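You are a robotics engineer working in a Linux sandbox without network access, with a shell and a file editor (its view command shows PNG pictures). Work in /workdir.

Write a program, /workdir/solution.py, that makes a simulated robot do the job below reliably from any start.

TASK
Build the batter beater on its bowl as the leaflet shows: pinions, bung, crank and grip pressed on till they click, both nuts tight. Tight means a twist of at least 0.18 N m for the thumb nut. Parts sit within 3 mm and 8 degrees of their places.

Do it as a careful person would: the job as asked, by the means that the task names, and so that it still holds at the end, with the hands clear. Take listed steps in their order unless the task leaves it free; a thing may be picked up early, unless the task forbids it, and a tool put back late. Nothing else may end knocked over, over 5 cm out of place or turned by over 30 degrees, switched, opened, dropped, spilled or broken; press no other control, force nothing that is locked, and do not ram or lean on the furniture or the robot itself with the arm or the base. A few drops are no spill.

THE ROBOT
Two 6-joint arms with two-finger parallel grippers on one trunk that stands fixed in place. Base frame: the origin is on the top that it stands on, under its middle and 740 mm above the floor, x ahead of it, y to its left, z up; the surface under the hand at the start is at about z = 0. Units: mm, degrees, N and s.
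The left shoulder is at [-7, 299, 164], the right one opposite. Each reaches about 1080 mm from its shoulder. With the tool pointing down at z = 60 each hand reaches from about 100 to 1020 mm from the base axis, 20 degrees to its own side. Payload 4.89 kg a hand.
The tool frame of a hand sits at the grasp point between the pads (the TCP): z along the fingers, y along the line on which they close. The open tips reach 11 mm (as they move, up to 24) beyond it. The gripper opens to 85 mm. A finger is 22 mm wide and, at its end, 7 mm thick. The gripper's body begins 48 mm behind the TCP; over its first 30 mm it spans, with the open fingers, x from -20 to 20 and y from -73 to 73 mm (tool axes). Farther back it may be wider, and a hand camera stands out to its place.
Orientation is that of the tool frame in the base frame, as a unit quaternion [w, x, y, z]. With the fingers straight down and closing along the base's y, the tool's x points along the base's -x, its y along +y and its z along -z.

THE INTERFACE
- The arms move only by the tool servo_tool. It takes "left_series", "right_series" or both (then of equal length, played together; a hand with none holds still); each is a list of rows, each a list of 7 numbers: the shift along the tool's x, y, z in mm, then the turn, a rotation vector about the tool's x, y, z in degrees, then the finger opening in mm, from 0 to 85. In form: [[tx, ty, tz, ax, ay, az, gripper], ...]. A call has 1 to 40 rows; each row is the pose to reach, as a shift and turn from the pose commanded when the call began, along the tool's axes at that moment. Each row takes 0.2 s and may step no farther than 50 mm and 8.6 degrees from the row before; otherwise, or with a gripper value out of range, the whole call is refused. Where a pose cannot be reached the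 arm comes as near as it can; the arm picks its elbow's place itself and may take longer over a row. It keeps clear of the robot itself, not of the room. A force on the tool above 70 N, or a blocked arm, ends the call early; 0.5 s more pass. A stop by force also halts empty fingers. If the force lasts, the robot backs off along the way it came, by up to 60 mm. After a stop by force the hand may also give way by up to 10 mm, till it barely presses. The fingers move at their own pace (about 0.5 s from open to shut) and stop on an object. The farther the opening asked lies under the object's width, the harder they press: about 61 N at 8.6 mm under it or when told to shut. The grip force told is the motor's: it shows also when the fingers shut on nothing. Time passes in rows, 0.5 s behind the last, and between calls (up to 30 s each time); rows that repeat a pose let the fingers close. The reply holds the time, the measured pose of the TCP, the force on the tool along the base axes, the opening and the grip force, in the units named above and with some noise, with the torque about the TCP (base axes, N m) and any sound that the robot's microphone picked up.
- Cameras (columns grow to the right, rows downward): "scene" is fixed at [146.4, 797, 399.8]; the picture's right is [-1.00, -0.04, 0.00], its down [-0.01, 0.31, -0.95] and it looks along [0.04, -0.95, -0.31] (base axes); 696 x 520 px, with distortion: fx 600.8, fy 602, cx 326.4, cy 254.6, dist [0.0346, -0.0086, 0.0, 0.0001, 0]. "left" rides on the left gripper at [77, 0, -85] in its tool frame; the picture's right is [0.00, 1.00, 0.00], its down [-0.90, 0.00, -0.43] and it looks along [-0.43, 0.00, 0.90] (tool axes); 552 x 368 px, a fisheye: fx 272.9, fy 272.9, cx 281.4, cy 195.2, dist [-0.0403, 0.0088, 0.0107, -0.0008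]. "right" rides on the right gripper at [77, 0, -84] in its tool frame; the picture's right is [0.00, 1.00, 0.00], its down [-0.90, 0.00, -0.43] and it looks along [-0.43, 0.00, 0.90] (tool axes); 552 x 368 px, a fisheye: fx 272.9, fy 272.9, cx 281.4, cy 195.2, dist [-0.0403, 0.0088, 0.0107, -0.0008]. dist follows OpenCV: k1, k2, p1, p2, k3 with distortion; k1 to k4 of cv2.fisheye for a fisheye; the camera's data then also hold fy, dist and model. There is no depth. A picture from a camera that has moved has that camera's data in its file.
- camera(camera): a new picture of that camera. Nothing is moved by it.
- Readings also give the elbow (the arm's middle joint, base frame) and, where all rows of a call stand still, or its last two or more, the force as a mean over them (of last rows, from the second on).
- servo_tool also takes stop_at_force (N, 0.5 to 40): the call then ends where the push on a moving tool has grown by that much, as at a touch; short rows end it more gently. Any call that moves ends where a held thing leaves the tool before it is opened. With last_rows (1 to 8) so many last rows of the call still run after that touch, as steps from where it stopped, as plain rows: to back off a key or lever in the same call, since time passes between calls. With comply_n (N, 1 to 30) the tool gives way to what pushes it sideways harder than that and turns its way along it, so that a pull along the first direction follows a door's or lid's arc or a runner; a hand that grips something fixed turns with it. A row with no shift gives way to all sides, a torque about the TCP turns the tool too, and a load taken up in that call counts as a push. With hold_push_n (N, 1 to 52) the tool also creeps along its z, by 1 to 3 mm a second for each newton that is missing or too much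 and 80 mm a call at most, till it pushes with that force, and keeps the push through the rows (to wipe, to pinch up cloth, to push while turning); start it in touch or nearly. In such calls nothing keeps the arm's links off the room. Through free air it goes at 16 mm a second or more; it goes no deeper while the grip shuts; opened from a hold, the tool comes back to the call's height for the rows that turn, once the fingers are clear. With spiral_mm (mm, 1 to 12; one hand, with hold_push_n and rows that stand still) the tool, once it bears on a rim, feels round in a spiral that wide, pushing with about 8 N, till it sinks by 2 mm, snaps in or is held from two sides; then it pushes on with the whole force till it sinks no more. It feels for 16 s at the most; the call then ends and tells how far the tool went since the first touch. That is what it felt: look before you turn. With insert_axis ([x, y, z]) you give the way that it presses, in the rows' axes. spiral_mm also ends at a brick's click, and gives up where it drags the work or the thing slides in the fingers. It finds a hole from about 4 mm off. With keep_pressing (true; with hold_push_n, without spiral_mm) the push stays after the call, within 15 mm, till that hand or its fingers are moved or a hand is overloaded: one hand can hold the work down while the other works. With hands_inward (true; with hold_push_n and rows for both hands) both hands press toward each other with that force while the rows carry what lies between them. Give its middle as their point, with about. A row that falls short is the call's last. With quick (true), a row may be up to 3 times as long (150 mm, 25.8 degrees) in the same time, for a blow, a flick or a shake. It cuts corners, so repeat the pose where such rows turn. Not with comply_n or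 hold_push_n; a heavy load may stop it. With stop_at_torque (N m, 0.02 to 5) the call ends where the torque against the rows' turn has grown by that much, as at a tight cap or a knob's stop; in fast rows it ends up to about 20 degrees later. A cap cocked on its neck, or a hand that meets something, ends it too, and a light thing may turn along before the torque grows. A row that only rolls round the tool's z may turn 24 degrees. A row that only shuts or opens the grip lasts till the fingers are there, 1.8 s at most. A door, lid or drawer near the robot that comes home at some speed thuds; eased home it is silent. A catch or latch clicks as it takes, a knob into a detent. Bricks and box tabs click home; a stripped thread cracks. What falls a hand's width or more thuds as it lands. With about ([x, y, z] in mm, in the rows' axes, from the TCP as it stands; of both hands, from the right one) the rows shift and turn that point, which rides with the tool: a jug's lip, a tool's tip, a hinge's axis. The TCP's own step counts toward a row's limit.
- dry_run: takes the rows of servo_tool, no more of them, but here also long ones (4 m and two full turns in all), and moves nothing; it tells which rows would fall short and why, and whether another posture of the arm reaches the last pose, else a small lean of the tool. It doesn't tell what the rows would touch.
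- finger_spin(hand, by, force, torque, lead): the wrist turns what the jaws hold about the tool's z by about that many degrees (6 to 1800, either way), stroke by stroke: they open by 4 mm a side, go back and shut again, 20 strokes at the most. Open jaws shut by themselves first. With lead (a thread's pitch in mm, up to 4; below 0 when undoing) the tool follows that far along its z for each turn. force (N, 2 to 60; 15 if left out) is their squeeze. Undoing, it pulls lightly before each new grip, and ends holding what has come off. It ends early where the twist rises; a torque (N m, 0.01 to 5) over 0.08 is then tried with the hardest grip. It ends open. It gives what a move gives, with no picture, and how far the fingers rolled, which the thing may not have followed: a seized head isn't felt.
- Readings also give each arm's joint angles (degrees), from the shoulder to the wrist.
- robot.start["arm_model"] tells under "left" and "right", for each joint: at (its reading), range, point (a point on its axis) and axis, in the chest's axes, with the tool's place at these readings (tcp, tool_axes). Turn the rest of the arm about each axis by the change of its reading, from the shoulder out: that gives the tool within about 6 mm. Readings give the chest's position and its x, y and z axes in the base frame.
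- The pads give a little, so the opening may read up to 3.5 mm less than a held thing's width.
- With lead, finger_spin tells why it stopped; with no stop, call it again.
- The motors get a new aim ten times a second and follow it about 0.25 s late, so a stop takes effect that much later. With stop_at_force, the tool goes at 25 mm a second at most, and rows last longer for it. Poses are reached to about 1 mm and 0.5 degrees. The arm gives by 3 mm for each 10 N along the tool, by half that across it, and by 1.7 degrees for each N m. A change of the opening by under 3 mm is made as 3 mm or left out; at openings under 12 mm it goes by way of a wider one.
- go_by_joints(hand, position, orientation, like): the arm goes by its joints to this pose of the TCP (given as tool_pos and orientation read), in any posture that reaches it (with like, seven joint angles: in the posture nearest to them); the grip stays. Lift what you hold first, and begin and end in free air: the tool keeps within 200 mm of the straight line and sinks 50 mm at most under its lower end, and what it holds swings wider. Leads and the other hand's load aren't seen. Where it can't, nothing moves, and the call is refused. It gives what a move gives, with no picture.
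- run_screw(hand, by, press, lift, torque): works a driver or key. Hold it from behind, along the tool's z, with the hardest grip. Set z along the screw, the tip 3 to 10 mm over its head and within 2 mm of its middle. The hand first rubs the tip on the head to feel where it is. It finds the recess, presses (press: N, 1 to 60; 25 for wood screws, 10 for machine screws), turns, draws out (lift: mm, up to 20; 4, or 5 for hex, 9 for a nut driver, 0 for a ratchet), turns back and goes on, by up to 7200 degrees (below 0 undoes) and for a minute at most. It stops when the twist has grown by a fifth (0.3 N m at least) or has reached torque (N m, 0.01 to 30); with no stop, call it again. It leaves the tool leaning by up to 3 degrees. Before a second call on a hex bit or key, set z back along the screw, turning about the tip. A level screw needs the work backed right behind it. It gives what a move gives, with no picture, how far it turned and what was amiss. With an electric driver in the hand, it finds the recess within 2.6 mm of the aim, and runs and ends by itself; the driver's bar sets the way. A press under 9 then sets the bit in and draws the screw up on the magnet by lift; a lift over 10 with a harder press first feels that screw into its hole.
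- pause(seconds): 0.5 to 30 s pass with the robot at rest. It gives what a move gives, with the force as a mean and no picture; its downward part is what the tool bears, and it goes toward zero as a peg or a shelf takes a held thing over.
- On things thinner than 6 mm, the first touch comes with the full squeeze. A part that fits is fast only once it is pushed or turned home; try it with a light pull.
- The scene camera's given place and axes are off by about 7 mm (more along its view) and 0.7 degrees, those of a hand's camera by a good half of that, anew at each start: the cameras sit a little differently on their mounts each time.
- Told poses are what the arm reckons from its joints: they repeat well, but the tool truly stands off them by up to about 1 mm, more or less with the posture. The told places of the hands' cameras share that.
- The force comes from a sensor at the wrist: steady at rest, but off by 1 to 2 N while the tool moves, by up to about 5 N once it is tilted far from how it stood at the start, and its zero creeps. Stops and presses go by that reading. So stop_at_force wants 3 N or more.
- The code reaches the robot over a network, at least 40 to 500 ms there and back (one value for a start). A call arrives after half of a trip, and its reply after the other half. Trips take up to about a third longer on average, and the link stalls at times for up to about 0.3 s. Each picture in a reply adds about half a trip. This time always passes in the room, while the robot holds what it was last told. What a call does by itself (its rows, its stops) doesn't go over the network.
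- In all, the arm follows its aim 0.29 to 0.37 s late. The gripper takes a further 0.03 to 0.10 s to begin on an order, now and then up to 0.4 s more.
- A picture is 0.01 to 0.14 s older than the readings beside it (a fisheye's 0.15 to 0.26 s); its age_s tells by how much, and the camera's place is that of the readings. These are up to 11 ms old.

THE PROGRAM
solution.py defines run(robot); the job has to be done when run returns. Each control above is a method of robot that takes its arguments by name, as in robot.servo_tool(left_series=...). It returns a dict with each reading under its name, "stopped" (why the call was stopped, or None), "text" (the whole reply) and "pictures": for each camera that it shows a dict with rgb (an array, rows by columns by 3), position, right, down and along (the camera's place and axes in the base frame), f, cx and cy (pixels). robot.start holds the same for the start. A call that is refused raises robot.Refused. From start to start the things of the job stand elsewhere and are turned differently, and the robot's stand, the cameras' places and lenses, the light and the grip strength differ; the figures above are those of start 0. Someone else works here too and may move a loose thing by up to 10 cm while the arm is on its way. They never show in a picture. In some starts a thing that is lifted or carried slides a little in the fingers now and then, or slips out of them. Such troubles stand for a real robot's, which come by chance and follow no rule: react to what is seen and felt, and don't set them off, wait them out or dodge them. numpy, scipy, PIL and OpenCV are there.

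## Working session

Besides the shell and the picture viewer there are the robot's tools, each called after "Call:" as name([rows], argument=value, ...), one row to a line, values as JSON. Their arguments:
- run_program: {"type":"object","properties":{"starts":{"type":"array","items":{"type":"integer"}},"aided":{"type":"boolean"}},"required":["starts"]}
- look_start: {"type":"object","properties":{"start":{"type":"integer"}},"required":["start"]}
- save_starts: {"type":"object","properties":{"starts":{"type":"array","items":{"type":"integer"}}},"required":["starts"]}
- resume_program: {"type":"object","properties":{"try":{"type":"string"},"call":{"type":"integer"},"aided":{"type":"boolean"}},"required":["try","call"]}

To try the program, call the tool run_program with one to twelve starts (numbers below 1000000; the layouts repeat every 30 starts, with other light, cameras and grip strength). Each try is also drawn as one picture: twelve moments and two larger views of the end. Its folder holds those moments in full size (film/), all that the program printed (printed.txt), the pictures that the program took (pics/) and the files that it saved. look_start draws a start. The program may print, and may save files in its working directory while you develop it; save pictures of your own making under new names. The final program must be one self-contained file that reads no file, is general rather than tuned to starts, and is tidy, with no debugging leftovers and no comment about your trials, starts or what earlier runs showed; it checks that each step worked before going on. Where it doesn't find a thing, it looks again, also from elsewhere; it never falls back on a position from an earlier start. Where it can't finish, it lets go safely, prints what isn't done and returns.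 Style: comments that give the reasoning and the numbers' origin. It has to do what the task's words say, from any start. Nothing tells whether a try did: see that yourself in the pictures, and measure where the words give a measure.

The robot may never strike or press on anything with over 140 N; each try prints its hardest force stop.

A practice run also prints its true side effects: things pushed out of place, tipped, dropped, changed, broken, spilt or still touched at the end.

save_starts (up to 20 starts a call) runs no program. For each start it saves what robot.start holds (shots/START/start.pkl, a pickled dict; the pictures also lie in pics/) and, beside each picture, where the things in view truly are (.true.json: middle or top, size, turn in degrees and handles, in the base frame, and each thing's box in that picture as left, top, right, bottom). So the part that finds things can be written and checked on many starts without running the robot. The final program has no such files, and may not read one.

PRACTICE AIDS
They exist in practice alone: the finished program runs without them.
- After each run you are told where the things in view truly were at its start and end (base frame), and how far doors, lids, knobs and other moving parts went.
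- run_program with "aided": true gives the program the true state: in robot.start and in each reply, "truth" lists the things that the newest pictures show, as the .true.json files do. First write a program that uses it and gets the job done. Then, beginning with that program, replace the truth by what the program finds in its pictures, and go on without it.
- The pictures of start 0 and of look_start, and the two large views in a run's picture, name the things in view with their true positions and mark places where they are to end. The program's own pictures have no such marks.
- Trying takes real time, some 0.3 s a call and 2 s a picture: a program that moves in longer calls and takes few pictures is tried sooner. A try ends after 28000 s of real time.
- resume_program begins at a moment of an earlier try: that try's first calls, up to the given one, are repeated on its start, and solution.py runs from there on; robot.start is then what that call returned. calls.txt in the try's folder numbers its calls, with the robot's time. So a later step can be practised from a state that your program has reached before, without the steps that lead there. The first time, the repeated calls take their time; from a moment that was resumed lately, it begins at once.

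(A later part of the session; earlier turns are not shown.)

```bash
cd /workdir && ls && ls sol dev runs && cat sol/head.py sol/motion.py
```

```text
dev
m.png
m2.png
pics
runs
shots
sol
solution.py
start0
dev:
a1.py
a2.py
a3.py
aid.py
base.py
base2.py
cal0r.pkl
cal20l.pkl
cal20r.pkl
cal_005r.json
cal_006_start11.json
cal_007_start14.json
e1.py
e2.py
e3.py
e4.py
g1.py
g2.py
g3.py
geo.py
log.py
m.py
meas.py
s1.py
show.py
t.py
t1.py
t2.py
t3.py
t4.py
t5.py
t6.py
t7.py
t8.py
t9.py
vis.py

runs:
002_start1
004_start4
005_start11
006_start11
007_start14
008_start14
009_start0
010_start0
011_start0
012_start0
013_start0
014_start0
015_start0
016_start0
017_start0
018_start0
019_start0
020_start12
020_start16
020_start17
020_start22
020_start25
020_start3
020_start4
020_start9

sol:
head.py
motion.py
shapes.py
vision.py
"""Build the batter beater on its bowl, in the leaflet's order."""
import math
from dataclasses import dataclass, field, replace

import cv2
import numpy as np
from scipy import fft
from scipy.spatial.transform import Rotation


class Trouble(Exception):
    """A step could not be done."""


# ---------------------------------------------------------------- geometry

def rigid(x=0.0, y=0.0, z=0.0, yaw=0.0):
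    """4 x 4 pose of an upright thing."""
    c, s = math.cos(math.radians(yaw)), math.sin(math.radians(yaw))
    return np.array([[c, -s, 0, x], [s, c, 0, y], [0, 0, 1, z], [0, 0, 0, 1.0]])


def twist(six):
    """4 x 4 pose from a shift (mm) and a rotation vector (degrees)."""
    pose = np.eye(4)
    pose[:3, :3] = cv2.Rodrigues(np.radians(np.asarray(six[3:], float)))[0]
    pose[:3, 3] = six[:3]
    return pose


def apply(pose, points):
    return np.asarray(points, float) @ pose[:3, :3].T + pose[:3, 3]


def yaw_of(pose):
    return math.degrees(math.atan2(pose[1, 0], pose[0, 0]))


def tilt_of(pose):
    return math.degrees(math.acos(np.clip(pose[2, 2], -1, 1)))


def wrap(angle, period=360.0):
    """The angle brought to within half a period of zero."""
    return (angle + period / 2) % period - period / 2


def heading(yaw):
    return np.array([math.cos(math.radians(yaw)), math.sin(math.radians(yaw))])


def apart(a, b):
    """Level distance between two poses."""
    return float(np.hypot(*(a[:2, 3] - b[:2, 3])))


# ---------------------------------------------------------------- the arms

FINGERS_DOWN = np.diag([-1.0, 1.0, -1.0])
GIVE = 0.39  # mm that the command runs ahead of the tool for each N of push along it


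def tool_frame(pose):
    """4 x 4 frame of [x, y, z, yaw, pitch, roll]; at zero angles the fingers point down, the camera is to -x."""
    frame = np.eye(4)
    frame[:3, :3] = Rotation.from_euler('ZYX', [pose[3], -pose[4], pose[5]], degrees=True).as_matrix() @ FINGERS_DOWN
    frame[:3, 3] = pose[:3]
    return frame


def tool_pose(frame, near_yaw):
    """The reverse of tool_frame, with the yaw counted on from near_yaw."""
    yaw, pitch, roll = Rotation.from_matrix(frame[:3, :3] @ FINGERS_DOWN).as_euler('ZYX', degrees=True)
    return np.array([*frame[:3, 3], near_yaw + wrap(yaw - near_yaw), -pitch, roll])


class Arm:
    """Moves one hand through poses given in the base frame.

    servo_tool's rows count from the commanded pose, which is never told. `aim` stands in for it and is drawn
    toward each reading, so the servo's steady error of up to 1 mm is made up for by the next move.
    """

    def __init__(self, robot, hand, yaw=0.0):
        self.robot, self.hand = robot, hand
        self.sounds = []
        self.opening = 85.0
        self.read(robot.start, yaw)
        self.aim = self.pose.copy()

    def read(self, reply, near_yaw):
        w, x, y, z = reply[self.hand + '_orientation']
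        self.frame = np.eye(4)
        self.frame[:3, :3] = Rotation.from_quat([x, y, z, w]).as_matrix()
        self.frame[:3, 3] = reply[self.hand + '_tool_pos']
        self.pose = tool_pose(self.frame, near_yaw)
        self.gap = reply[self.hand + '_finger_gap']
        self.force = np.array(reply[self.hand + '_force'])
        self.moment = np.array(reply[self.hand + '_moment'])
        self.stopped = reply['stopped']
        self.short = any('out of reach' in key for key in reply)
        if 'heard' in reply:
            self.sounds.append(reply['heard'])

    def path(self, way, step, turn):
        """Poses at most step mm and turn degrees apart; a short waypoint keeps the remaining values."""
        poses, a = [], self.aim
        for point in way:
            b = np.r_[point, a[len(point):]].astype(float)
            count = max(1, math.ceil(np.linalg.norm(b[:3] - a[:3]) / step), math.ceil(np.linalg.norm(b[3:] - a[3:]) / turn))
            poses += [a + (b - a) * (i + 1) / count for i in range(count)]
            a = b
        return poses

    def rows(self, poses):
        back = np.linalg.inv(tool_frame(self.aim))
        steps = [back @ tool_frame(pose) for pose in poses]
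        return {self.hand + '_series': [
            [*map(float, s[:3, 3]), *map(float, Rotation.from_matrix(s[:3, :3]).as_rotvec(degrees=True)), float(self.opening)]
            for s in steps]}

    def reaches(self, *way):
        return self.robot.dry_run(**self.rows(self.path(way, 80, 30)))['text'].startswith('every row')

    def move(self, *way, opening=None, step=40.0, turn=8.0, rest=0, **options):
        """Go through the waypoints, then rest for so many rows. True if nothing stopped the hand."""
        if opening is not None:
            self.opening = float(np.clip(opening, 0, 85))
        poses = self.path(way or [self.aim], step, turn)
        poses += [poses[-1]] * rest
        while poses:
            # One call holds 40 rows, and its rotation vectors have to stay under half a turn.
            count = min(40, next((i for i, pose in enumerate(poses) if abs(pose[3] - self.aim[3]) > 170), 40))
            now, poses = poses[:count], poses[count:]
            reply = self.robot.servo_tool(**self.rows(now), **options)
            self.read(reply, (self.aim[3] + now[-1][3]) / 2)
            self.track(now[-1], options)
            if self.stopped or self.short:
                return False
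        return True

    def track(self, goal, options):
        """Bring the stand-in for the commanded pose up to date after a call."""
        push = self.force[2] if self.force[2] > 3 else 0.0
        if self.stopped or self.short or 'spiral_mm' in options:
            self.aim = self.pose.copy()
            self.aim[2] -= GIVE * push
        elif push or 'hold_push_n' in options:
            # A pressing arm bends sideways and springs back afterwards, so only the height is taken over.
            self.aim = goal.copy()
            self.aim[2] = self.pose[2] - GIVE * push
        else:
            # Readings scatter by 0.3 mm from move to move; beyond 1 mm the difference is no scatter.
            error = self.pose - goal
            self.aim = self.pose - np.clip(0.35 * error, -0.35, 0.35)

    def to_height(self, z, **options):
        return self.move([*self.aim[:2], z], **options)
```

```bash
cd /workdir && cat sol/shapes.py sol/vision.py
```

```text
# ---------------------------------------------------------------- shapes of the parts

def circle(x, y, r):
    a = np.linspace(0, 2 * np.pi, int(np.clip(4 * r, 16, 120)), endpoint=False)
    return np.stack([x + r * np.cos(a), y + r * np.sin(a)], 1), np.stack([-np.sin(a), np.cos(a)], 1)


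def strokes(pairs, spacing=1.5):
    """Points and directions along straight lines, given by their ends."""
    points, directions = [], []
    for a, b in np.asarray(pairs, float):
        length = np.linalg.norm(b - a)
        count = max(1, round(length / spacing))
        points += [a + (b - a) * (i + 0.5) / count for i in range(count)]
        directions += [(b - a) / length] * count
    return np.array(points), np.array(directions)


def teeth(count, first, root, tip, root_width, tip_width):
    """Outline of a gear whose teeth taper straight from root to tip; one points at the angle `first`."""
    corners = np.array([[root, -root_width / 2], [tip, -tip_width / 2], [tip, tip_width / 2], [root, root_width / 2]])
    ring = np.vstack([corners @ rigid(yaw=first + 360 * i / count)[:2, :2].T for i in range(count)])
    return strokes(list(zip(ring, np.roll(ring, -1, 0))))


@dataclass(eq=False)
class Shape:
    """A rigid thing in its own frame: upright drums and bores (x, y, radius, bottom, top), and other level edges."""
    name: str
    drums: list
    bores: list = field(default_factory=list)
    lines: list = field(default_factory=list)  # ((points, directions), height)
    cores: list = field(default_factory=list)  # drums that fill the other outlines: they hide, but show no edge
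    period: float = 0.0  # degrees after which it looks the same again; 0 if it is round
    face: float = None  # height of the level face by which it is searched for
    colour: tuple = ((-180, 180), (0, 1), (0, 1))  # ranges of hue (degrees), saturation and brightness
    least: float = 0.5  # likeness from which it counts as seen

    def __post_init__(self):
        rims = [(circle(x, y, r), z) for x, y, r, *ends in self.drums + self.bores for z in ends] + self.lines
        self.points = np.vstack([np.c_[p, np.full(len(p), z)] for (p, _), z in rims])
        self.directions = np.vstack([np.c_[d, np.zeros(len(d))] for (_, d), _ in rims])
        self.solids = np.array(self.drums + self.cores, float)
        self.bottom, self.top = self.solids[:, 3].min(), max(self.solids[:, 4].max(), self.points[:, 2].max())
        self.radius = float(np.hypot(self.points[:, 0], self.points[:, 1]).max())
        self.face = self.top if self.face is None else self.face

    def edges(self, eye):
        """Points and directions of the edges that show from `eye`, with the flanks of the drums."""
        points, directions = [self.points], [self.directions]
        for x, y, r, low, high in self.drums:
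            away = math.hypot(eye[0] - x, eye[1] - y)
            heights = np.arange(low + 1.5, high - 1, 2.0)
            if away > 2 * r and len(heights):
                toward, aside = math.atan2(eye[1] - y, eye[0] - x), math.acos(r / away)
                for a in (toward - aside, toward + aside):
                    points.append(np.c_[np.tile([x + r * math.cos(a), y + r * math.sin(a)], (len(heights), 1)), heights])
                    directions.append(np.tile([0, 0, 1.0], (len(heights), 1)))
        points, directions = np.vstack(points), np.vstack(directions)
        shown = ~self.hides(points, eye, -0.15)
        return points[shown], directions[shown]

    def hides(self, points, eye, margin):
        """Which of the points lie behind this shape, grown by margin, for the eye (all in its frame)."""
        ray = (eye - points)[:, None]
        rise = np.where(np.abs(ray[..., 2]) < 1e-6, 1e-6, ray[..., 2])
        ends = [np.clip((z - points[:, 2:]) / rise, 0, 1) for z in (self.solids[:, 3] + 0.02, self.solids[:, 4] - 0.02)]
        first, last = np.minimum(*ends), np.maximum(*ends)
        start, level = points[:, None, :2], ray[..., :2]
        nearest = np.clip(((self.solids[:, :2] - start) * level).sum(2) / ((level ** 2).sum(2) + 1e-9), first, last)
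        distance = np.linalg.norm(start + nearest[..., None] * level - self.solids[:, :2], axis=2)
        hidden = (last > first) & (distance < self.solids[:, 2] + margin)
        for x, y, r, low, high in self.bores:
            through = (self.solids[:, 4] > low) & (self.solids[:, 3] < high)
            for t in (first, last):
                through = through & (np.linalg.norm(start + t[..., None] * level - [x, y], axis=2) < r - margin)
            hidden &= ~through
        return hidden.any(1)


def round_part(name, steps, bore=None, **more):
    """A turned part from its (radius, bottom, top) steps."""
    bores = [(0, 0, bore, min(s[1] for s in steps), max(s[2] for s in steps))] if bore else []
    return Shape(name, [(0, 0, *step) for step in steps], bores, **more)


def joined(base, parts):
    """One shape from base and the (shape, pose) parts on it. Teeth only hide, since a gear may have turned."""
    drums, bores, lines, cores = list(base.drums), list(base.bores), list(base.lines), list(base.cores)
    for shape, pose in parts:
        for own, new in ((shape.drums, drums), (shape.bores, bores), (shape.cores, cores)):
            new += [(*apply(pose, [x, y, 0])[:2], r, low + pose[2, 3], high + pose[2, 3]) for x, y, r, low, high in own]
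        if shape in (GEAR, PINION):
            cores.append((*pose[:2, 3], np.abs(shape.points[:, :2]).max(), pose[2, 3], pose[2, 3] + shape.face))
        else:
            turn = pose[:2, :2].T
            lines += [((points @ turn + pose[:2, 3], directions @ turn), z + pose[2, 3]) for (points, directions), z in shape.lines]
    return replace(base, drums=drums, bores=bores, lines=lines, cores=cores)


# Wide enough for a colour cast, the hand's shadow and some glare; they only tell apart parts of like outline.
TEAL, YELLOW = ((140, 215), (0.15, 1), (0, 1)), ((32, 70), (0.3, 1), (0, 1))
RED, ORANGE, BROWN = ((-30, 12), (0.2, 1), (0, 1)), ((12, 34), (0.45, 1), (0, 1)), ((12, 36), (0.25, 1), (0, 1))
METAL, BLACK = ((-180, 180), (0, 0.4), (0.2, 1)), ((-180, 180), (0, 0.45), (0, 0.65))
SOCKETS, STUDS, FILLER, CRANK_PIN = [(0, 34), (0, -34)], [(46, 0), (-46, 0)], (-40, -33), (0, -48.3)
BOARD = 10.0  # top of the two boards that the kit lies on
HALF_CIRCLES = [(p[k], d[k]) for x in (46, -46) for p, d in [circle(x, 0, 13)] for k in [np.abs(p[:, 0]) > 46]]

# Sizes in mm, measured on the parts. Each frame is turned as the leaflet's view from above shows the part; its
# origin is under the part's axis, but the deck's is on its top face.
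BOWL = Shape('bowl', [(x, y, 7.5, 6, 20) for x, y in SOCKETS], [(x, y, 3.3, 6, 20) for x, y in SOCKETS],
             lines=[(circle(0, 0, 70.5), 88), (circle(0, 0, 67.6), 88)], period=180, face=88)
WHISK = round_part('whisk', [(6.4, 66, 80), (3.9, 80, 97.5), (2.9, 97.5, 107.8)], lines=[(circle(0, 0, 4.3), 19)],
                   cores=[(0, 0, 2.5, 0, 18)], face=80, colour=BLACK, least=0.4)
DECK = Shape('deck', [(0, 0, 73, -5.3, 0), (0, 0, 6, 0, 21)] + [(x, y, 3, 0, 43) for x, y in STUDS],
             lines=[(circle(x, y, 8), 0) for x, y in SOCKETS] + [(circle(*FILLER, 9), 0)],
             cores=[(0, 0, 1, -13.3, -5.3)], period=360, face=0, colour=TEAL)
BUSH = round_part('bush', [(7, 0, 5.7), (9.8, 5.7, 14.1)], 4.8, colour=YELLOW)
BUNG = round_part('bung', [(8.3, 0, 7.6), (11.9, 7.6, 17)], colour=ORANGE)
WASHER = round_part('washer', [(10.8, 0, 9.2)], 6.7, colour=METAL)
GEAR = Shape('drive gear', [(0, 0, 10, 10, 16.5), (0, 0, 6, 16.5, 43), (0, 0, 4.75, 43, 56)],
             lines=[(teeth(18, 90, 18.8, 24, 4.2, 1.6), 10)], cores=[(0, 0, 21, 0, 10)], period=20, face=10,
             colour=METAL, least=0.33)
PINION = Shape('pinion', [], [(0, 0, 3.25, 0, 10.2)], lines=[(teeth(10, 0, 9.25, 13.6, 2.1, 1), 10.2)],
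               cores=[(0, 0, 11, 0, 10.2)], period=36, colour=YELLOW, least=0.3)
POST = round_part('post', [(7.9, 0, 27.3)], 3.6, colour=BLACK)
BRIDGE = Shape('bridge', [], [(x, y, 3.3, 0, 9) for x, y in STUDS] + [(0, 0, 6.2, 0, 9)],
               lines=[(line, z) for z in (0, 9) for line in HALF_CIRCLES + [strokes([[(-46, y), (46, y)] for y in (13, -13)])]],
               cores=[(x, 0, 13, 0, 9) for x in np.linspace(-46, 46, 24)], period=180, colour=TEAL)
NUT = round_part('thumb nut', [(8, 0, 5), (12.65, 5, 14)], 3.3, colour=RED)
CRANK = Shape('crank', [(0, 0, 9.8, 0, 14), (*CRANK_PIN, 9, 0, 9), (*CRANK_PIN, 2.8, 9, 23.8)], [(0, 0, 4.8, 0, 14)],
              lines=[(strokes([[(x, -9), (x, -41)] for x in (6.75, -6.75)]), z) for z in (2, 9)],
              cores=[(0, y, 6.75, 2, 9) for y in np.linspace(-14, -42, 10)], period=360, face=9, colour=BLACK)
GRIP = Shape('grip', [], lines=[(circle(0, 0, r), z) for r, z in ((10, 0), (9, 15), (11.7, 29), (7, 33.3))],
             cores=[(0, 0, *step) for step in ((9.6, 0, 5), (9, 5, 19), (9.8, 19, 23), (10.6, 23, 26), (11.2, 26, 29), (7, 29, 33.3))],
             face=29, colour=BROWN, least=0.4)


# ---------------------------------------------------------------- seeing

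FINGER_TIP = 24.0  # how far the tips reach beyond the TCP when they are no more than 25 mm apart


def faint(colours):
    """Slope (levels per pixel) under which an edge counts for little: that of the boards' grain, 4 % of the light."""
    return 0.04 * (colours.mean(-1) + 30)


def tip_reach(gap):
    """The tips draw back on an arc as they open, to 11 mm at 85 mm."""
    return float(np.interp(gap, [25, 38, 45, 60, 85], [FINGER_TIP, 22.2, 21.2, 18.5, 11]))


class View:
    """A picture of a hand's fisheye camera. `mount` is shared by all its pictures: true pose = told pose @ mount."""

    def __init__(self, picture, mount, tool, gap):
        self.picture, self.mount, self.tool, self.gap = picture, mount, tool, gap
        self.rgb = cv2.GaussianBlur(picture['rgb'].astype(np.float32), (0, 0), 0.6)
        u, _, v = np.linalg.svd(np.stack([picture[axis] for axis in ('right', 'down', 'along')], 1))
        self.told = np.eye(4)
        self.told[:3, :3], self.told[:3, 3] = u @ v, picture['position']

    @property
    def frame(self):
        return self.told @ self.mount

    def project(self, points, frame=None):
        frame = self.frame if frame is None else frame
        x, y, z = np.moveaxis((points - frame[:3, 3]) @ frame[:3, :3], -1, 0)
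        off_axis = np.hypot(x, y)
        angle = np.arctan2(off_axis, z)
        scale = angle * np.polyval([*self.picture['dist'][::-1], 1], angle ** 2) / np.maximum(off_axis, 1e-9)
        return np.stack([self.picture['cx'] + self.picture['f'] * x * scale, self.picture['cy'] + self.picture['fy'] * y * scale], -1)

    def sample(self, pixels):
        """Colours at an array of rows by columns by (u, v)."""
        return cv2.remap(self.rgb, pixels.astype(np.float32), None, cv2.INTER_CUBIC, borderMode=cv2.BORDER_REPLICATE)

    def shows(self, points):
        """Which points are inside the picture's bright circle and not behind the gripper."""
        u, v = np.moveaxis(self.project(points), -1, 0)
        rows, columns = self.rgb.shape[:2]
        shown = (u > 4) & (u < columns - 5) & (v > 4) & (v < rows - 5)
        shown &= np.hypot(u - self.picture['cx'], v - self.picture['cy']) < 0.97 * self.picture['f']
        back = np.linalg.inv(self.tool)
        eye, local = apply(back, self.frame[:3, 3]), apply(back, points)
        for x in (11.5, 0, -11.5):  # front, middle and back of the 22 mm wide fingers
            at = eye + (local - eye) * np.clip((eye[0] - x) / np.maximum(eye[0] - local[..., :1], 1e-6), 0, 1)
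            behind_tip = tip_reach(self.gap) + 1 - at[..., 2]
            outward = np.abs(at[..., 1]) - self.gap / 2
            thick = np.interp(behind_tip, [0, 20, 21, 37, 38], [9, 9, 16, 16, 70])  # finger, knuckle, linkage
            shown &= ~((at[..., 0] < 11.6) & (behind_tip > 0) & (((outward > -1) & (outward < thick)) | (at[..., 2] < -40)))
        return shown

    def edges(self, shape, pose, others=()):
        """The shape's edges in this picture: points in its frame, their pixels and unit normals there."""
        eye = self.frame[:3, 3]
        local, directions = shape.edges(apply(np.linalg.inv(pose), eye))
        points = apply(pose, local)
        shown = self.shows(points)
        for other, place in others:
            back = np.linalg.inv(place)
            shown &= ~other.hides(apply(back, points), apply(back, eye), 0.5)
        pixels = self.project(points[shown])
        along = self.project(apply(pose, local[shown] + directions[shown])) - pixels
        along /= np.linalg.norm(along, axis=1, keepdims=True) + 1e-9
        return local[shown], pixels, along[:, ::-1] * [1, -1]

    def nearest_edges(self, pixels, normals, reach):
        """How far along each normal the best colour edge within reach (pixels) lies, and a weight for it."""
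        steps = np.arange(-reach - 1, reach + 1.01, 0.5)
        line = pixels[:, None] + steps[:, None] * normals[:, None]
        aside = (normals[:, ::-1] * [1, -1])[:, None]
        profile = sum(self.sample(line + k * aside) for k in (-0.8, 0, 0.8)) / 3
        slope, steps = np.linalg.norm(profile[:, 2:] - profile[:, :-2], axis=2), steps[1:-1]
        before, middle, after = slope[:, :-2], slope[:, 1:-1], slope[:, 2:]
        merit = ((middle >= before) & (middle >= after)) * np.sqrt(middle) * np.exp(-(steps[1:-1] / reach) ** 2)
        best = np.arange(len(pixels)), merit.argmax(1)
        between = 0.5 * (before[best] - after[best]) / np.minimum(before[best] - 2 * middle[best] + after[best], -1e-6)
        weight = (merit[best] > 0) * middle[best] ** 2 / (middle[best] ** 2 + (1.5 * faint(profile.mean(1))) ** 2)
        return steps[1:-1][best[1]] + 0.5 * np.clip(between, -1, 1), weight

    def agreement(self, pixels, normals):
        """Per edge point: near 1 where the picture has an edge that runs the same way, about 0 by chance."""
        aside = normals[:, ::-1] * [1, -1]
        a, b, c, d = np.moveaxis(self.sample(pixels[:, None] + 0.5 * np.stack([normals, -normals, aside, -aside], 1)), 1, 0)
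        across, along = ((a - b) ** 2).sum(1), ((c - d) ** 2).sum(1)
        return (across - along) / (across + along + faint((a + b) / 2) ** 2)


def likeness(shape, pose, views, others=()):
    """Mean agreement of the shape's edges with the pictures; a handful of points alone can't make it high."""
    total, count = 0.0, 10
    for view in views:
        _, pixels, normals = view.edges(shape, pose, others)
        if len(pixels):
            total, count = total + view.agreement(pixels, normals).sum(), count + len(pixels)
    return total / count


def fit(shape, pose, views, slack, reach=2.5, others=(), about=None, mount_slack=(0,) * 6):
    """The pose at which the shape's edges lie best on those in the pictures.

    slack is the error to expect in the given pose (mm along the axes of the frame `about`, by default its own, then
    degrees about them; 0 holds a value), reach the error in pixels. With mount_slack the camera's mount is fitted
    too, and changed in place.
    """
    about = pose if about is None else about
    within = np.linalg.inv(about) @ pose
    prior = np.array([*slack, *mount_slack], float)
    free = np.flatnonzero(prior)
    values, mount = np.zeros(12), views[0].mount.copy()
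    for window in [w for w in (12, 8, 5, 3.5) if w <= reach] + [min(reach, 2.5), 1.5, 1.5, 1.0]:
        found = []
        for view in views:
            local, pixels, normals = view.edges(shape, about @ twist(values[:6]) @ within, others)
            if len(pixels):
                offsets, weights = view.nearest_edges(pixels, normals, window)
                found.append((view, local, pixels + offsets[:, None] * normals, normals, weights))
        if not found:
            break

        def misses(v):
            place, change = about @ twist(v[:6]) @ within, twist(v[6:])
            return np.concatenate([((view.project(apply(place, local), view.told @ mount @ change) - seen) * normals).sum(1)
                                   for view, local, seen, normals, _ in found])

        miss = misses(values)
        slopes = np.stack([(misses(values + 0.01 * np.eye(12)[i]) - miss) / 0.01 for i in free], 1)
        strength, step = np.concatenate([item[4] for item in found]), np.zeros(len(free))
        for _ in range(5):
            # Cauchy weights shut out edges of other things; a pixel's error is taken as 0.5, as neighbours err alike.
            weight = strength / (1 + ((miss + slopes @ step) / (0.3 * window)) ** 2) / 0.5 ** 2
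            step = -np.linalg.solve(slopes.T @ (weight[:, None] * slopes) + np.diag(prior[free] ** -2),
                                    slopes.T @ (weight * miss) + values[free] / prior[free] ** 2)
        values[free] += step
        if any(mount_slack):
            views[0].mount[:] = mount @ twist(values[6:])
    return about @ twist(values[:6]) @ within


def level_edges(views, z, xs, ys):
    """The edges of the level plane at z as complex numbers of twice their angle, so that dark on light and light
    on dark add up. Only what truly lies at this height falls on the same place in pictures from different sides."""
    plane = np.stack([*np.meshgrid(xs, ys), np.full((len(ys), len(xs)), z)], -1)
    total, count = 0, 0
    for view in views:
        flat, shown = view.sample(view.project(plane)), view.shows(plane)
        dy, dx = np.gradient(flat, axis=(0, 1))
        xx, yy, xy = (dx * dx).sum(2), (dy * dy).sum(2), (dx * dy).sum(2)
        total, count = total + shown * (xx - yy + 2j * xy) / (xx + yy + faint(flat) ** 2), count + shown
    return (total / np.maximum(count, 1)).astype(np.complex64)


def turns(shape):
    """Yaws through the shape's period, so close that its farthest point moves by 3 mm (172 = 3 mm x 180 / pi)."""
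    return np.linspace(0, shape.period, max(1, round(shape.period * shape.radius / 172)), endpoint=False)


def candidates(shape, views, z, area, count):
    """Upright poses at height z within area (x0, x1, y0, y1) where the edges of the shape's face match best."""
    pad = math.ceil(shape.radius) + 2
    xs, ys = (np.arange(math.floor(low) - pad, high + pad) for low, high in (area[:2], area[2:]))
    spectrum = fft.fft2(level_edges(views, z + shape.face, xs, ys), [fft.next_fast_len(len(v)) for v in (ys, xs)])
    on_face = shape.points[:, 2] == shape.face
    points, directions = shape.points[on_face, :2] @ [1, 1j], shape.directions[on_face, :2] @ [1, 1j]
    best, best_yaw = np.full(spectrum.shape, -1.0), np.zeros(spectrum.shape)
    for yaw in turns(shape):
        turn, stencil = np.exp(1j * math.radians(yaw)), np.zeros(spectrum.shape, np.complex64)
        cells = tuple(np.rint(part).astype(int) for part in ((points * turn).imag, (points * turn).real))
        np.add.at(stencil, cells, (1j * directions * turn) ** 2 / len(points))
        match = fft.ifft2(spectrum * fft.fft2(stencil).conj()).real
        best_yaw[match > best] = yaw
        best = np.maximum(best, match)
    best, poses = best[pad:len(ys) - pad, pad:len(xs) - pad].copy(), []
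    for _ in range(count):
        row, column = np.unravel_index(best.argmax(), best.shape)
        poses.append(rigid(xs[pad + column], ys[pad + row], z, best_yaw[pad + row, pad + column]))
        cv2.circle(best, (int(column), int(row)), 4, -1.0, -1)
    return poses


def has_colour(shape, pose, views):
    """Whether the shape's broad faces have its colour in one of the pictures (in another they may glare)."""
    broad = shape.solids[shape.solids[:, 2] > 0.7 * shape.solids[:, 2].max()]
    points = apply(pose, [(x + 0.75 * r * c, y + 0.75 * r * s, top) for x, y, r, _, top in broad
                          for c, s in map(heading, range(0, 360, 30))])
    (hue_low, hue_high), *others = shape.colour
    for view in views:
        colours = view.sample(view.project(points)[None])[0][view.shows(points)]
        if len(colours):
            hue, *rest = cv2.cvtColor(np.clip(np.median(colours, 0)[None, None] / 255, 0, 1), cv2.COLOR_RGB2HSV)[0, 0]
            if (hue - hue_low) % 360 <= hue_high - hue_low and all(low <= v <= high for v, (low, high) in zip(rest, others)):
                return True
    return False


def find(shape, views, heights, area, others=(), count=5):
    """(likeness, pose) wherever the shape is seen upright with its bottom at one of the heights, the best first."""
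    found = []
    for z in heights:
        for pose in candidates(shape, views, z - shape.bottom * (shape is not BOWL), area, count):
            if shape.period and shape.radius > 70:  # a rim alone doesn't tell the turn
                pose = max((pose @ rigid(yaw=yaw) for yaw in turns(shape)), key=lambda p: likeness(shape, p, views, others))
            pose = fit(shape, pose, views, (1.5, 1.5, 0, 0, 0, 3 * bool(shape.period)), 3.5, others)
            score = likeness(shape, pose, views, others)
            if score > shape.least and has_colour(shape, pose, views):
                found.append((score, pose))
    found.sort(key=lambda item: -item[0])
    return [(score, pose) for i, (score, pose) in enumerate(found) if all(apart(pose, p) > 15 for _, p in found[:i])]


def around(pose, reach):
    x, y = pose[:2, 3]
    return x - reach, x + reach, y - reach, y + reach
```

```bash
cd /workdir && cat dev/log.py dev/s1.py dev/t.py dev/vis.py dev/t9.py
```

```text
# ---- development only
import pickle as _pickle, time as _time
_move = Arm.move
def _logged(self, *way, **kw):
    ok = _move(self, *way, **kw)
    goal = np.r_[way[-1], [np.nan]*(6-len(way[-1]))] if way else np.full(6, np.nan)
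    err = [round(float(e), 1) for e in self.pose-goal if e == e]
    opts = {k: v for k, v in kw.items() if k not in ('step', 'turn', 'rest')}
    print(f"  {self.hand[0]} {_STATE['t']:.0f}s #{_STATE['n']}", np.round(self.pose, 1).tolist(), 'err', err, 'F', self.force.tolist(), 'Mz', self.moment[2], 'gap', self.gap, _STATE['gf'].get(self.hand), opts or '', _STATE['extra'] or '')
    return ok
Arm.move = _logged
_STATE = dict(t=0, n=0, pics=0, gf={}, extra=None, truth=None, tool={}, gap={})
class _Spy:
    def __init__(self, robot): self._r = robot
    def __getattr__(self, name):
        f = getattr(self._r, name)
        if name not in ('servo_tool', 'camera', 'dry_run', 'pause', 'finger_spin', 'go_by_joints'): return f
        def call(**kw):
            rep = f(**kw); _STATE['n'] += 1
            if 'time_s' in rep: _STATE['t'] = rep['time_s']
            if 'left_gripper_force' in rep:
                for h in ('left', 'right'):
                    _STATE['gf'][h] = rep[h+'_gripper_force']; _STATE['tool'][h] = rep[h+'_tool_pos'], rep[h+'_orientation']; _STATE['gap'][h] = rep[h+'_finger_gap']
                skip = ('text', 'pictures', 'truth', 'chest axes', 'chest position', 'stopped')
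                _STATE['extra'] = {k[:40]: ('force' if isinstance(v, str) and 'changed by as much' in v else v) for k, v in rep.items() if k not in skip and not k.startswith(('left_', 'right_', 'time')) and 'allow a turn' not in k}
            if name == 'camera':
                h = kw['camera']; d = dict(rep['pictures'][h]); t = rep.get('truth')
                _STATE['truth'] = d['truth'] = (t['things'] if isinstance(t, dict) else t) or []
                d['tool'] = _STATE['tool'].get(h); d['gap'] = _STATE['gap'].get(h); d['hand'] = h; d['call'] = _STATE['n']
                d['png'] = cv2.imencode('.png', d.pop('rgb'))[1]
                _pickle.dump(d, open(f"p{_STATE['pics']:03d}.pkl", 'wb')); print(f"  pic p{_STATE['pics']:03d} #{_STATE['n']}"); _STATE['pics'] += 1
            return rep
        return call
def _truth(name):
    return [t for t in _STATE['truth'] if name in t['name']]
_run = run
def run(robot):
    _run(_Spy(robot))


def run(robot):
    l, r = Arm(robot, 'left'), Arm(robot, 'right')
    def look(a, *way, **kw):
        a.move(*way, rest=2, **kw); robot.camera(camera=a.hand)
    def park(a):
        k = 1 if a.hand == 'left' else -1
        a.move([170, 110*k, 480, -90*k, 0, 0], [100, 120*k, 620], [-20, 170*k, 680], [-130, 240*k, 680])
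    for a in (l, r): a.to_height(max(360, a.aim[2]))
    l.move([330, 150, 380, -45, 0, 0], [260, 180, 400, -60]); park(l)
    look(r, [330, -400, 380, 20, 0, 0], [260, -180, 340, 60], [200, 0, 260, 90], [160, 40, 210])
    B = np.array(_truth('bowl')[0]['centre'][:2])
    look(r, [150, 240, 230, 90])
    D = np.array(_truth('gear deck')[0]['centre'][:2]); W = sorted(t['centre'][:2] for t in _truth('whisk head'))
    for yaw, z, off in ((90, 125, 50), (135, 170, 50), (180, 125, 50), (215, 150, 40)):
        look(r, [*r.aim[:2], max(r.aim[2], 170)], [*(D+off*heading(yaw)), max(z, 170), yaw], [*(D+off*heading(yaw)), z], opening=60)
    look(r, [*r.aim[:2], 180], [*W[0], 170, 90], opening=34)
    look(r, [W[0][0], W[0][1], 99], step=20)
    look(r, [*r.aim[:2], 190], [B[0]-40, B[1], 170, 180], opening=60)
    r.move([170, -60, 260, 90]); park(r)
    l.move([-20, 170, 680, -90, 0, 0], [100, 120, 620], [170, 110, 480], [200, 0, 300])
    look(l, [140, -190, 200, -90])
    T = {t['name']+str(i): t['centre'] for i, t in enumerate(_STATE['truth'])}
    look(l, [110, -270, 200, -90])
    for name, z in (('gear washer', 110), ('crank grip', 122), ('small pinion', 110)):
        c = _truth(name) or [dict(centre=v) for k, v in T.items() if name in k]
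        look(l, [*c[0]['centre'][:2], 125], [*c[0]['centre'][:2], z], opening=40)
        look(l, [*c[0]['centre'][:2], z-72], step=25)
        l.to_height(125)
"""offline test helpers"""
import sys, time; sys.path.insert(0, '/workdir/dev')
from vis import *
import types
_m = types.ModuleType('solv'); sys.modules['solv'] = _m
exec(''.join(open(f'/workdir/sol/{n}.py').read() for n in ('head', 'motion', 'shapes', 'vision')), _m.__dict__)
globals().update({k: v for k, v in _m.__dict__.items() if not k.startswith('__')})
np.set_printoptions(precision=2, suppress=True, linewidth=200)
def view(d, mount):
    p, q = d['tool']; T = np.eye(4); T[:3, 3] = p
    T[:3, :3] = q if np.shape(q) == (3, 3) else Rotation.from_quat([*q[1:], q[0]]).as_matrix()
    v = View(d, mount, T, d.get('gap', 34)); t = d.get('truth'); v.truth = (t['things'] if isinstance(t, dict) else t) or []
    return v
def six(T): return np.r_[T[:3, 3], Rotation.from_matrix(T[:3, :3]).as_rotvec(degrees=True)]
def true(v, name): return [t for t in v.truth if name in t['name']]
def overlay(v, items, centre=None, half=None, size=380, label=None, others=(), draw=True, gamma=1):
    if centre is None:
        uv = v.project(apply(items[0][1], items[0][0].points)); centre = (uv.min(0)+uv.max(0))/2; half = half or (uv.max(0)-uv.min(0)).max()*0.6+3
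    s = size/(2*half); M = np.array([[s, 0, size/2-s*centre[0]], [0, s, size/2-s*centre[1]]])
    im = cv2.warpAffine(np.ascontiguousarray(v.picture['rgb'][..., ::-1]), M, (size, size), flags=cv2.INTER_CUBIC)
    if gamma != 1: im = (255*(im/255.)**gamma).astype(np.uint8)
    for sh, pose in items if draw else []:
        _, px, n = v.edges(sh, pose, others)
        if not len(px): continue
        for p, a in zip(px, v.agreement(px, n)):
            q = (M[:, :2] @ p+M[:, 2])*16; cv2.circle(im, (int(q[0]), int(q[1])), 18, (0, 255, 0) if a > 0.4 else (255, 0, 255), -1, cv2.LINE_AA, 4)
    if label: cv2.putText(im, label, (4, 14), 0, 0.45, (0, 255, 255), 1)
    return im
STARTS20 = (16, 9, 3, 4, 22, 25, 12, 17)
KIT = [(BUSH, 5, -164), (BUSH, 5, -230), (PINION, 63, -164), (PINION, 63, -230), (POST, 121, -164), (POST, 121, -230), (NUT, 5, -296), (NUT, 63, -296),
       (WASHER, 121, -296), (GEAR, 188, -168), (GRIP, 185, -238), (BUNG, 185, -298), (CRANK, 258, -180)]
def kit(s): return [(sh, rigid(x, y+(50 if s == 4 else 0), 10)) for sh, x, y in KIT]
def left20(s):
    mount = np.eye(4); V = [view(pic(20, s, n), mount) for n in range(9, 13)]
    sel = [(sh, P) for sh, P in kit(s) if sh in (BUSH, POST, NUT, WASHER, BUNG)]
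    ALL = Shape('all', [(x+P[0, 3], y+P[1, 3], r, a, b) for sh, P in sel for x, y, r, a, b in sh.drums], [(x+P[0, 3], y+P[1, 3], r, a, b) for sh, P in sel for x, y, r, a, b in sh.bores])
    best = []
    for dx in (-4, 0, 4):
        for dy in (-4, 0, 4):
            mount[:] = twist([dx, dy, 0, 0, 0, 0]); fit(ALL, rigid(z=10), V[:2], (0.01, 0, 0, 0, 0, 0), reach=5, mount_slack=(4, 4, 4, .6, .6, .6)); best.append((likeness(ALL, rigid(z=10), V[:2]), mount.copy()))
    mount[:] = max(best, key=lambda b: b[0])[1]
    fit(ALL, rigid(z=10), V, (0.01, 0, 0, 0, 0, 0), reach=8, mount_slack=(4, 4, 4, .6, .6, .6))
    return V
def left0():
    mount = np.eye(4); V = [view(pic(11, 0, f'cal{i}'), mount) for i in range(5)]
    D = fit(DECK, rigid(156, -13.5, 93.5, 2), V, (5, 5, 0.01, 0, 0, 5), reach=12, mount_slack=(4, 4, 6, .6, .6, .6))
    return mount, D
import pickle, glob, numpy as np, cv2
def project(d, P):
    P = np.asarray(P, float) - d['position']
    x, y, z = P @ d['right'], P @ d['down'], P @ d['along']
    r = np.hypot(x, y); th = np.arctan2(r, z); k = d['dist']; t2 = th*th
    s = th*(1+t2*(k[0]+t2*(k[1]+t2*(k[2]+t2*k[3]))))/np.maximum(r, 1e-9)
    return np.stack([d['cx']+d['f']*x*s, d['cy']+d['fy']*y*s], -1)
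def rect(d, o, u, v, w, h, s):
    X, Y = np.meshgrid(np.arange(-w/2, w/2, 1/s), np.arange(-h/2, h/2, 1/s))
    P = np.array(o) + X[..., None]*np.array(u) + Y[..., None]*np.array(v)
    m = project(d, P).astype(np.float32)
    return cv2.remap(d['rgb'][..., ::-1], m[..., 0], m[..., 1], cv2.INTER_CUBIC)
def load(p):
    d = pickle.load(open(p, 'rb'))
    if 'png' in d: d['rgb'] = cv2.imdecode(d.pop('png'), 1)
    return d
def pic(run, start, n): return load(f'/workdir/runs/{run:03d}_start{start}/' + (f'p{n:03d}' if isinstance(n, int) else n) + '.pkl')
def mont(ims, n, out='/workdir/m.png'):
    h = max(i.shape[0] for i in ims); w = max(i.shape[1] for i in ims)
    ims = [cv2.copyMakeBorder(i, 0, h-i.shape[0], 0, w-i.shape[1], cv2.BORDER_CONSTANT) for i in ims]
    while len(ims) % n: ims.append(np.zeros_like(ims[0]))
    cv2.imwrite(out, np.vstack([np.hstack(ims[i:i+n]) for i in range(0, len(ims), n)]))
def big(d, s=1.2, label=None):
    im = cv2.resize(d['rgb'][..., ::-1], None, fx=s, fy=s, interpolation=cv2.INTER_CUBIC if s >= 1 else cv2.INTER_AREA)
    if label: cv2.putText(im, label, (5, 18), 0, 0.6, (0, 255, 255), 2)
    return im
def crop(d, P, half=50, size=480, label=None, gamma=1.0):
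    P = np.array(P, float); a = P - d['position']; a /= np.linalg.norm(a)
    u = np.cross(a, [0, 0, 1.]); 
    u = u/np.linalg.norm(u) if np.linalg.norm(u) > 0.15 else -d['right']
    v = np.cross(a, u)
    im = rect(d, P, u, v, 2*half, 2*half, size/(2*half))
    if gamma != 1: im = (255*(im/255.)**gamma).astype(np.uint8)
    if label: cv2.putText(im, label, (5, 18), 0, 0.6, (0, 255, 255), 2)
    return im
from t import *
calr = pickle.load(open('cal20r.pkl', 'rb')); cal = pickle.load(open('cal20l.pkl', 'rb'))
f = lambda L: ' '.join(f'{s:.2f}@({p[0,3]:.1f},{p[1,3]:.1f},{p[2,3]:.0f},{yaw_of(p):.1f})' for s, p in L)
for s in STARTS20:
    V = [view(pic(20, s, n), calr[s]) for n in range(9)]; t0 = time.time()
    print(s, 'whisk', f(find(WHISK, V[:2], [10], (-30, 330, 80, 360))), '| one', f(find(WHISK, V[6:7], [10], around(V[6].tool, 20))), '| bowl', f(find(BOWL, V[:1], [0], (60, 300, -120, 130), count=2)), true(V[0], 'bowl')[0]['centre'], true(V[0], 'bowl')[0]['yaw']+90, '| bridge', f(find(BRIDGE, V[:2], [10, 0], (-30, 330, 80, 360))), f'{time.time()-t0:.1f}s')
for s in STARTS20[:4]:
    V = [view(pic(20, s, n), cal[s]) for n in (9, 10)]; t0 = time.time()
    print(s, *[sh.name+' '+f(find(sh, V, [10, 0], (-60, 330, -370, -60))) for sh in (BUSH, BUNG, WASHER, GEAR, PINION, POST, NUT, CRANK, GRIP)], f'{time.time()-t0:.1f}s', sep=' | ')
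```

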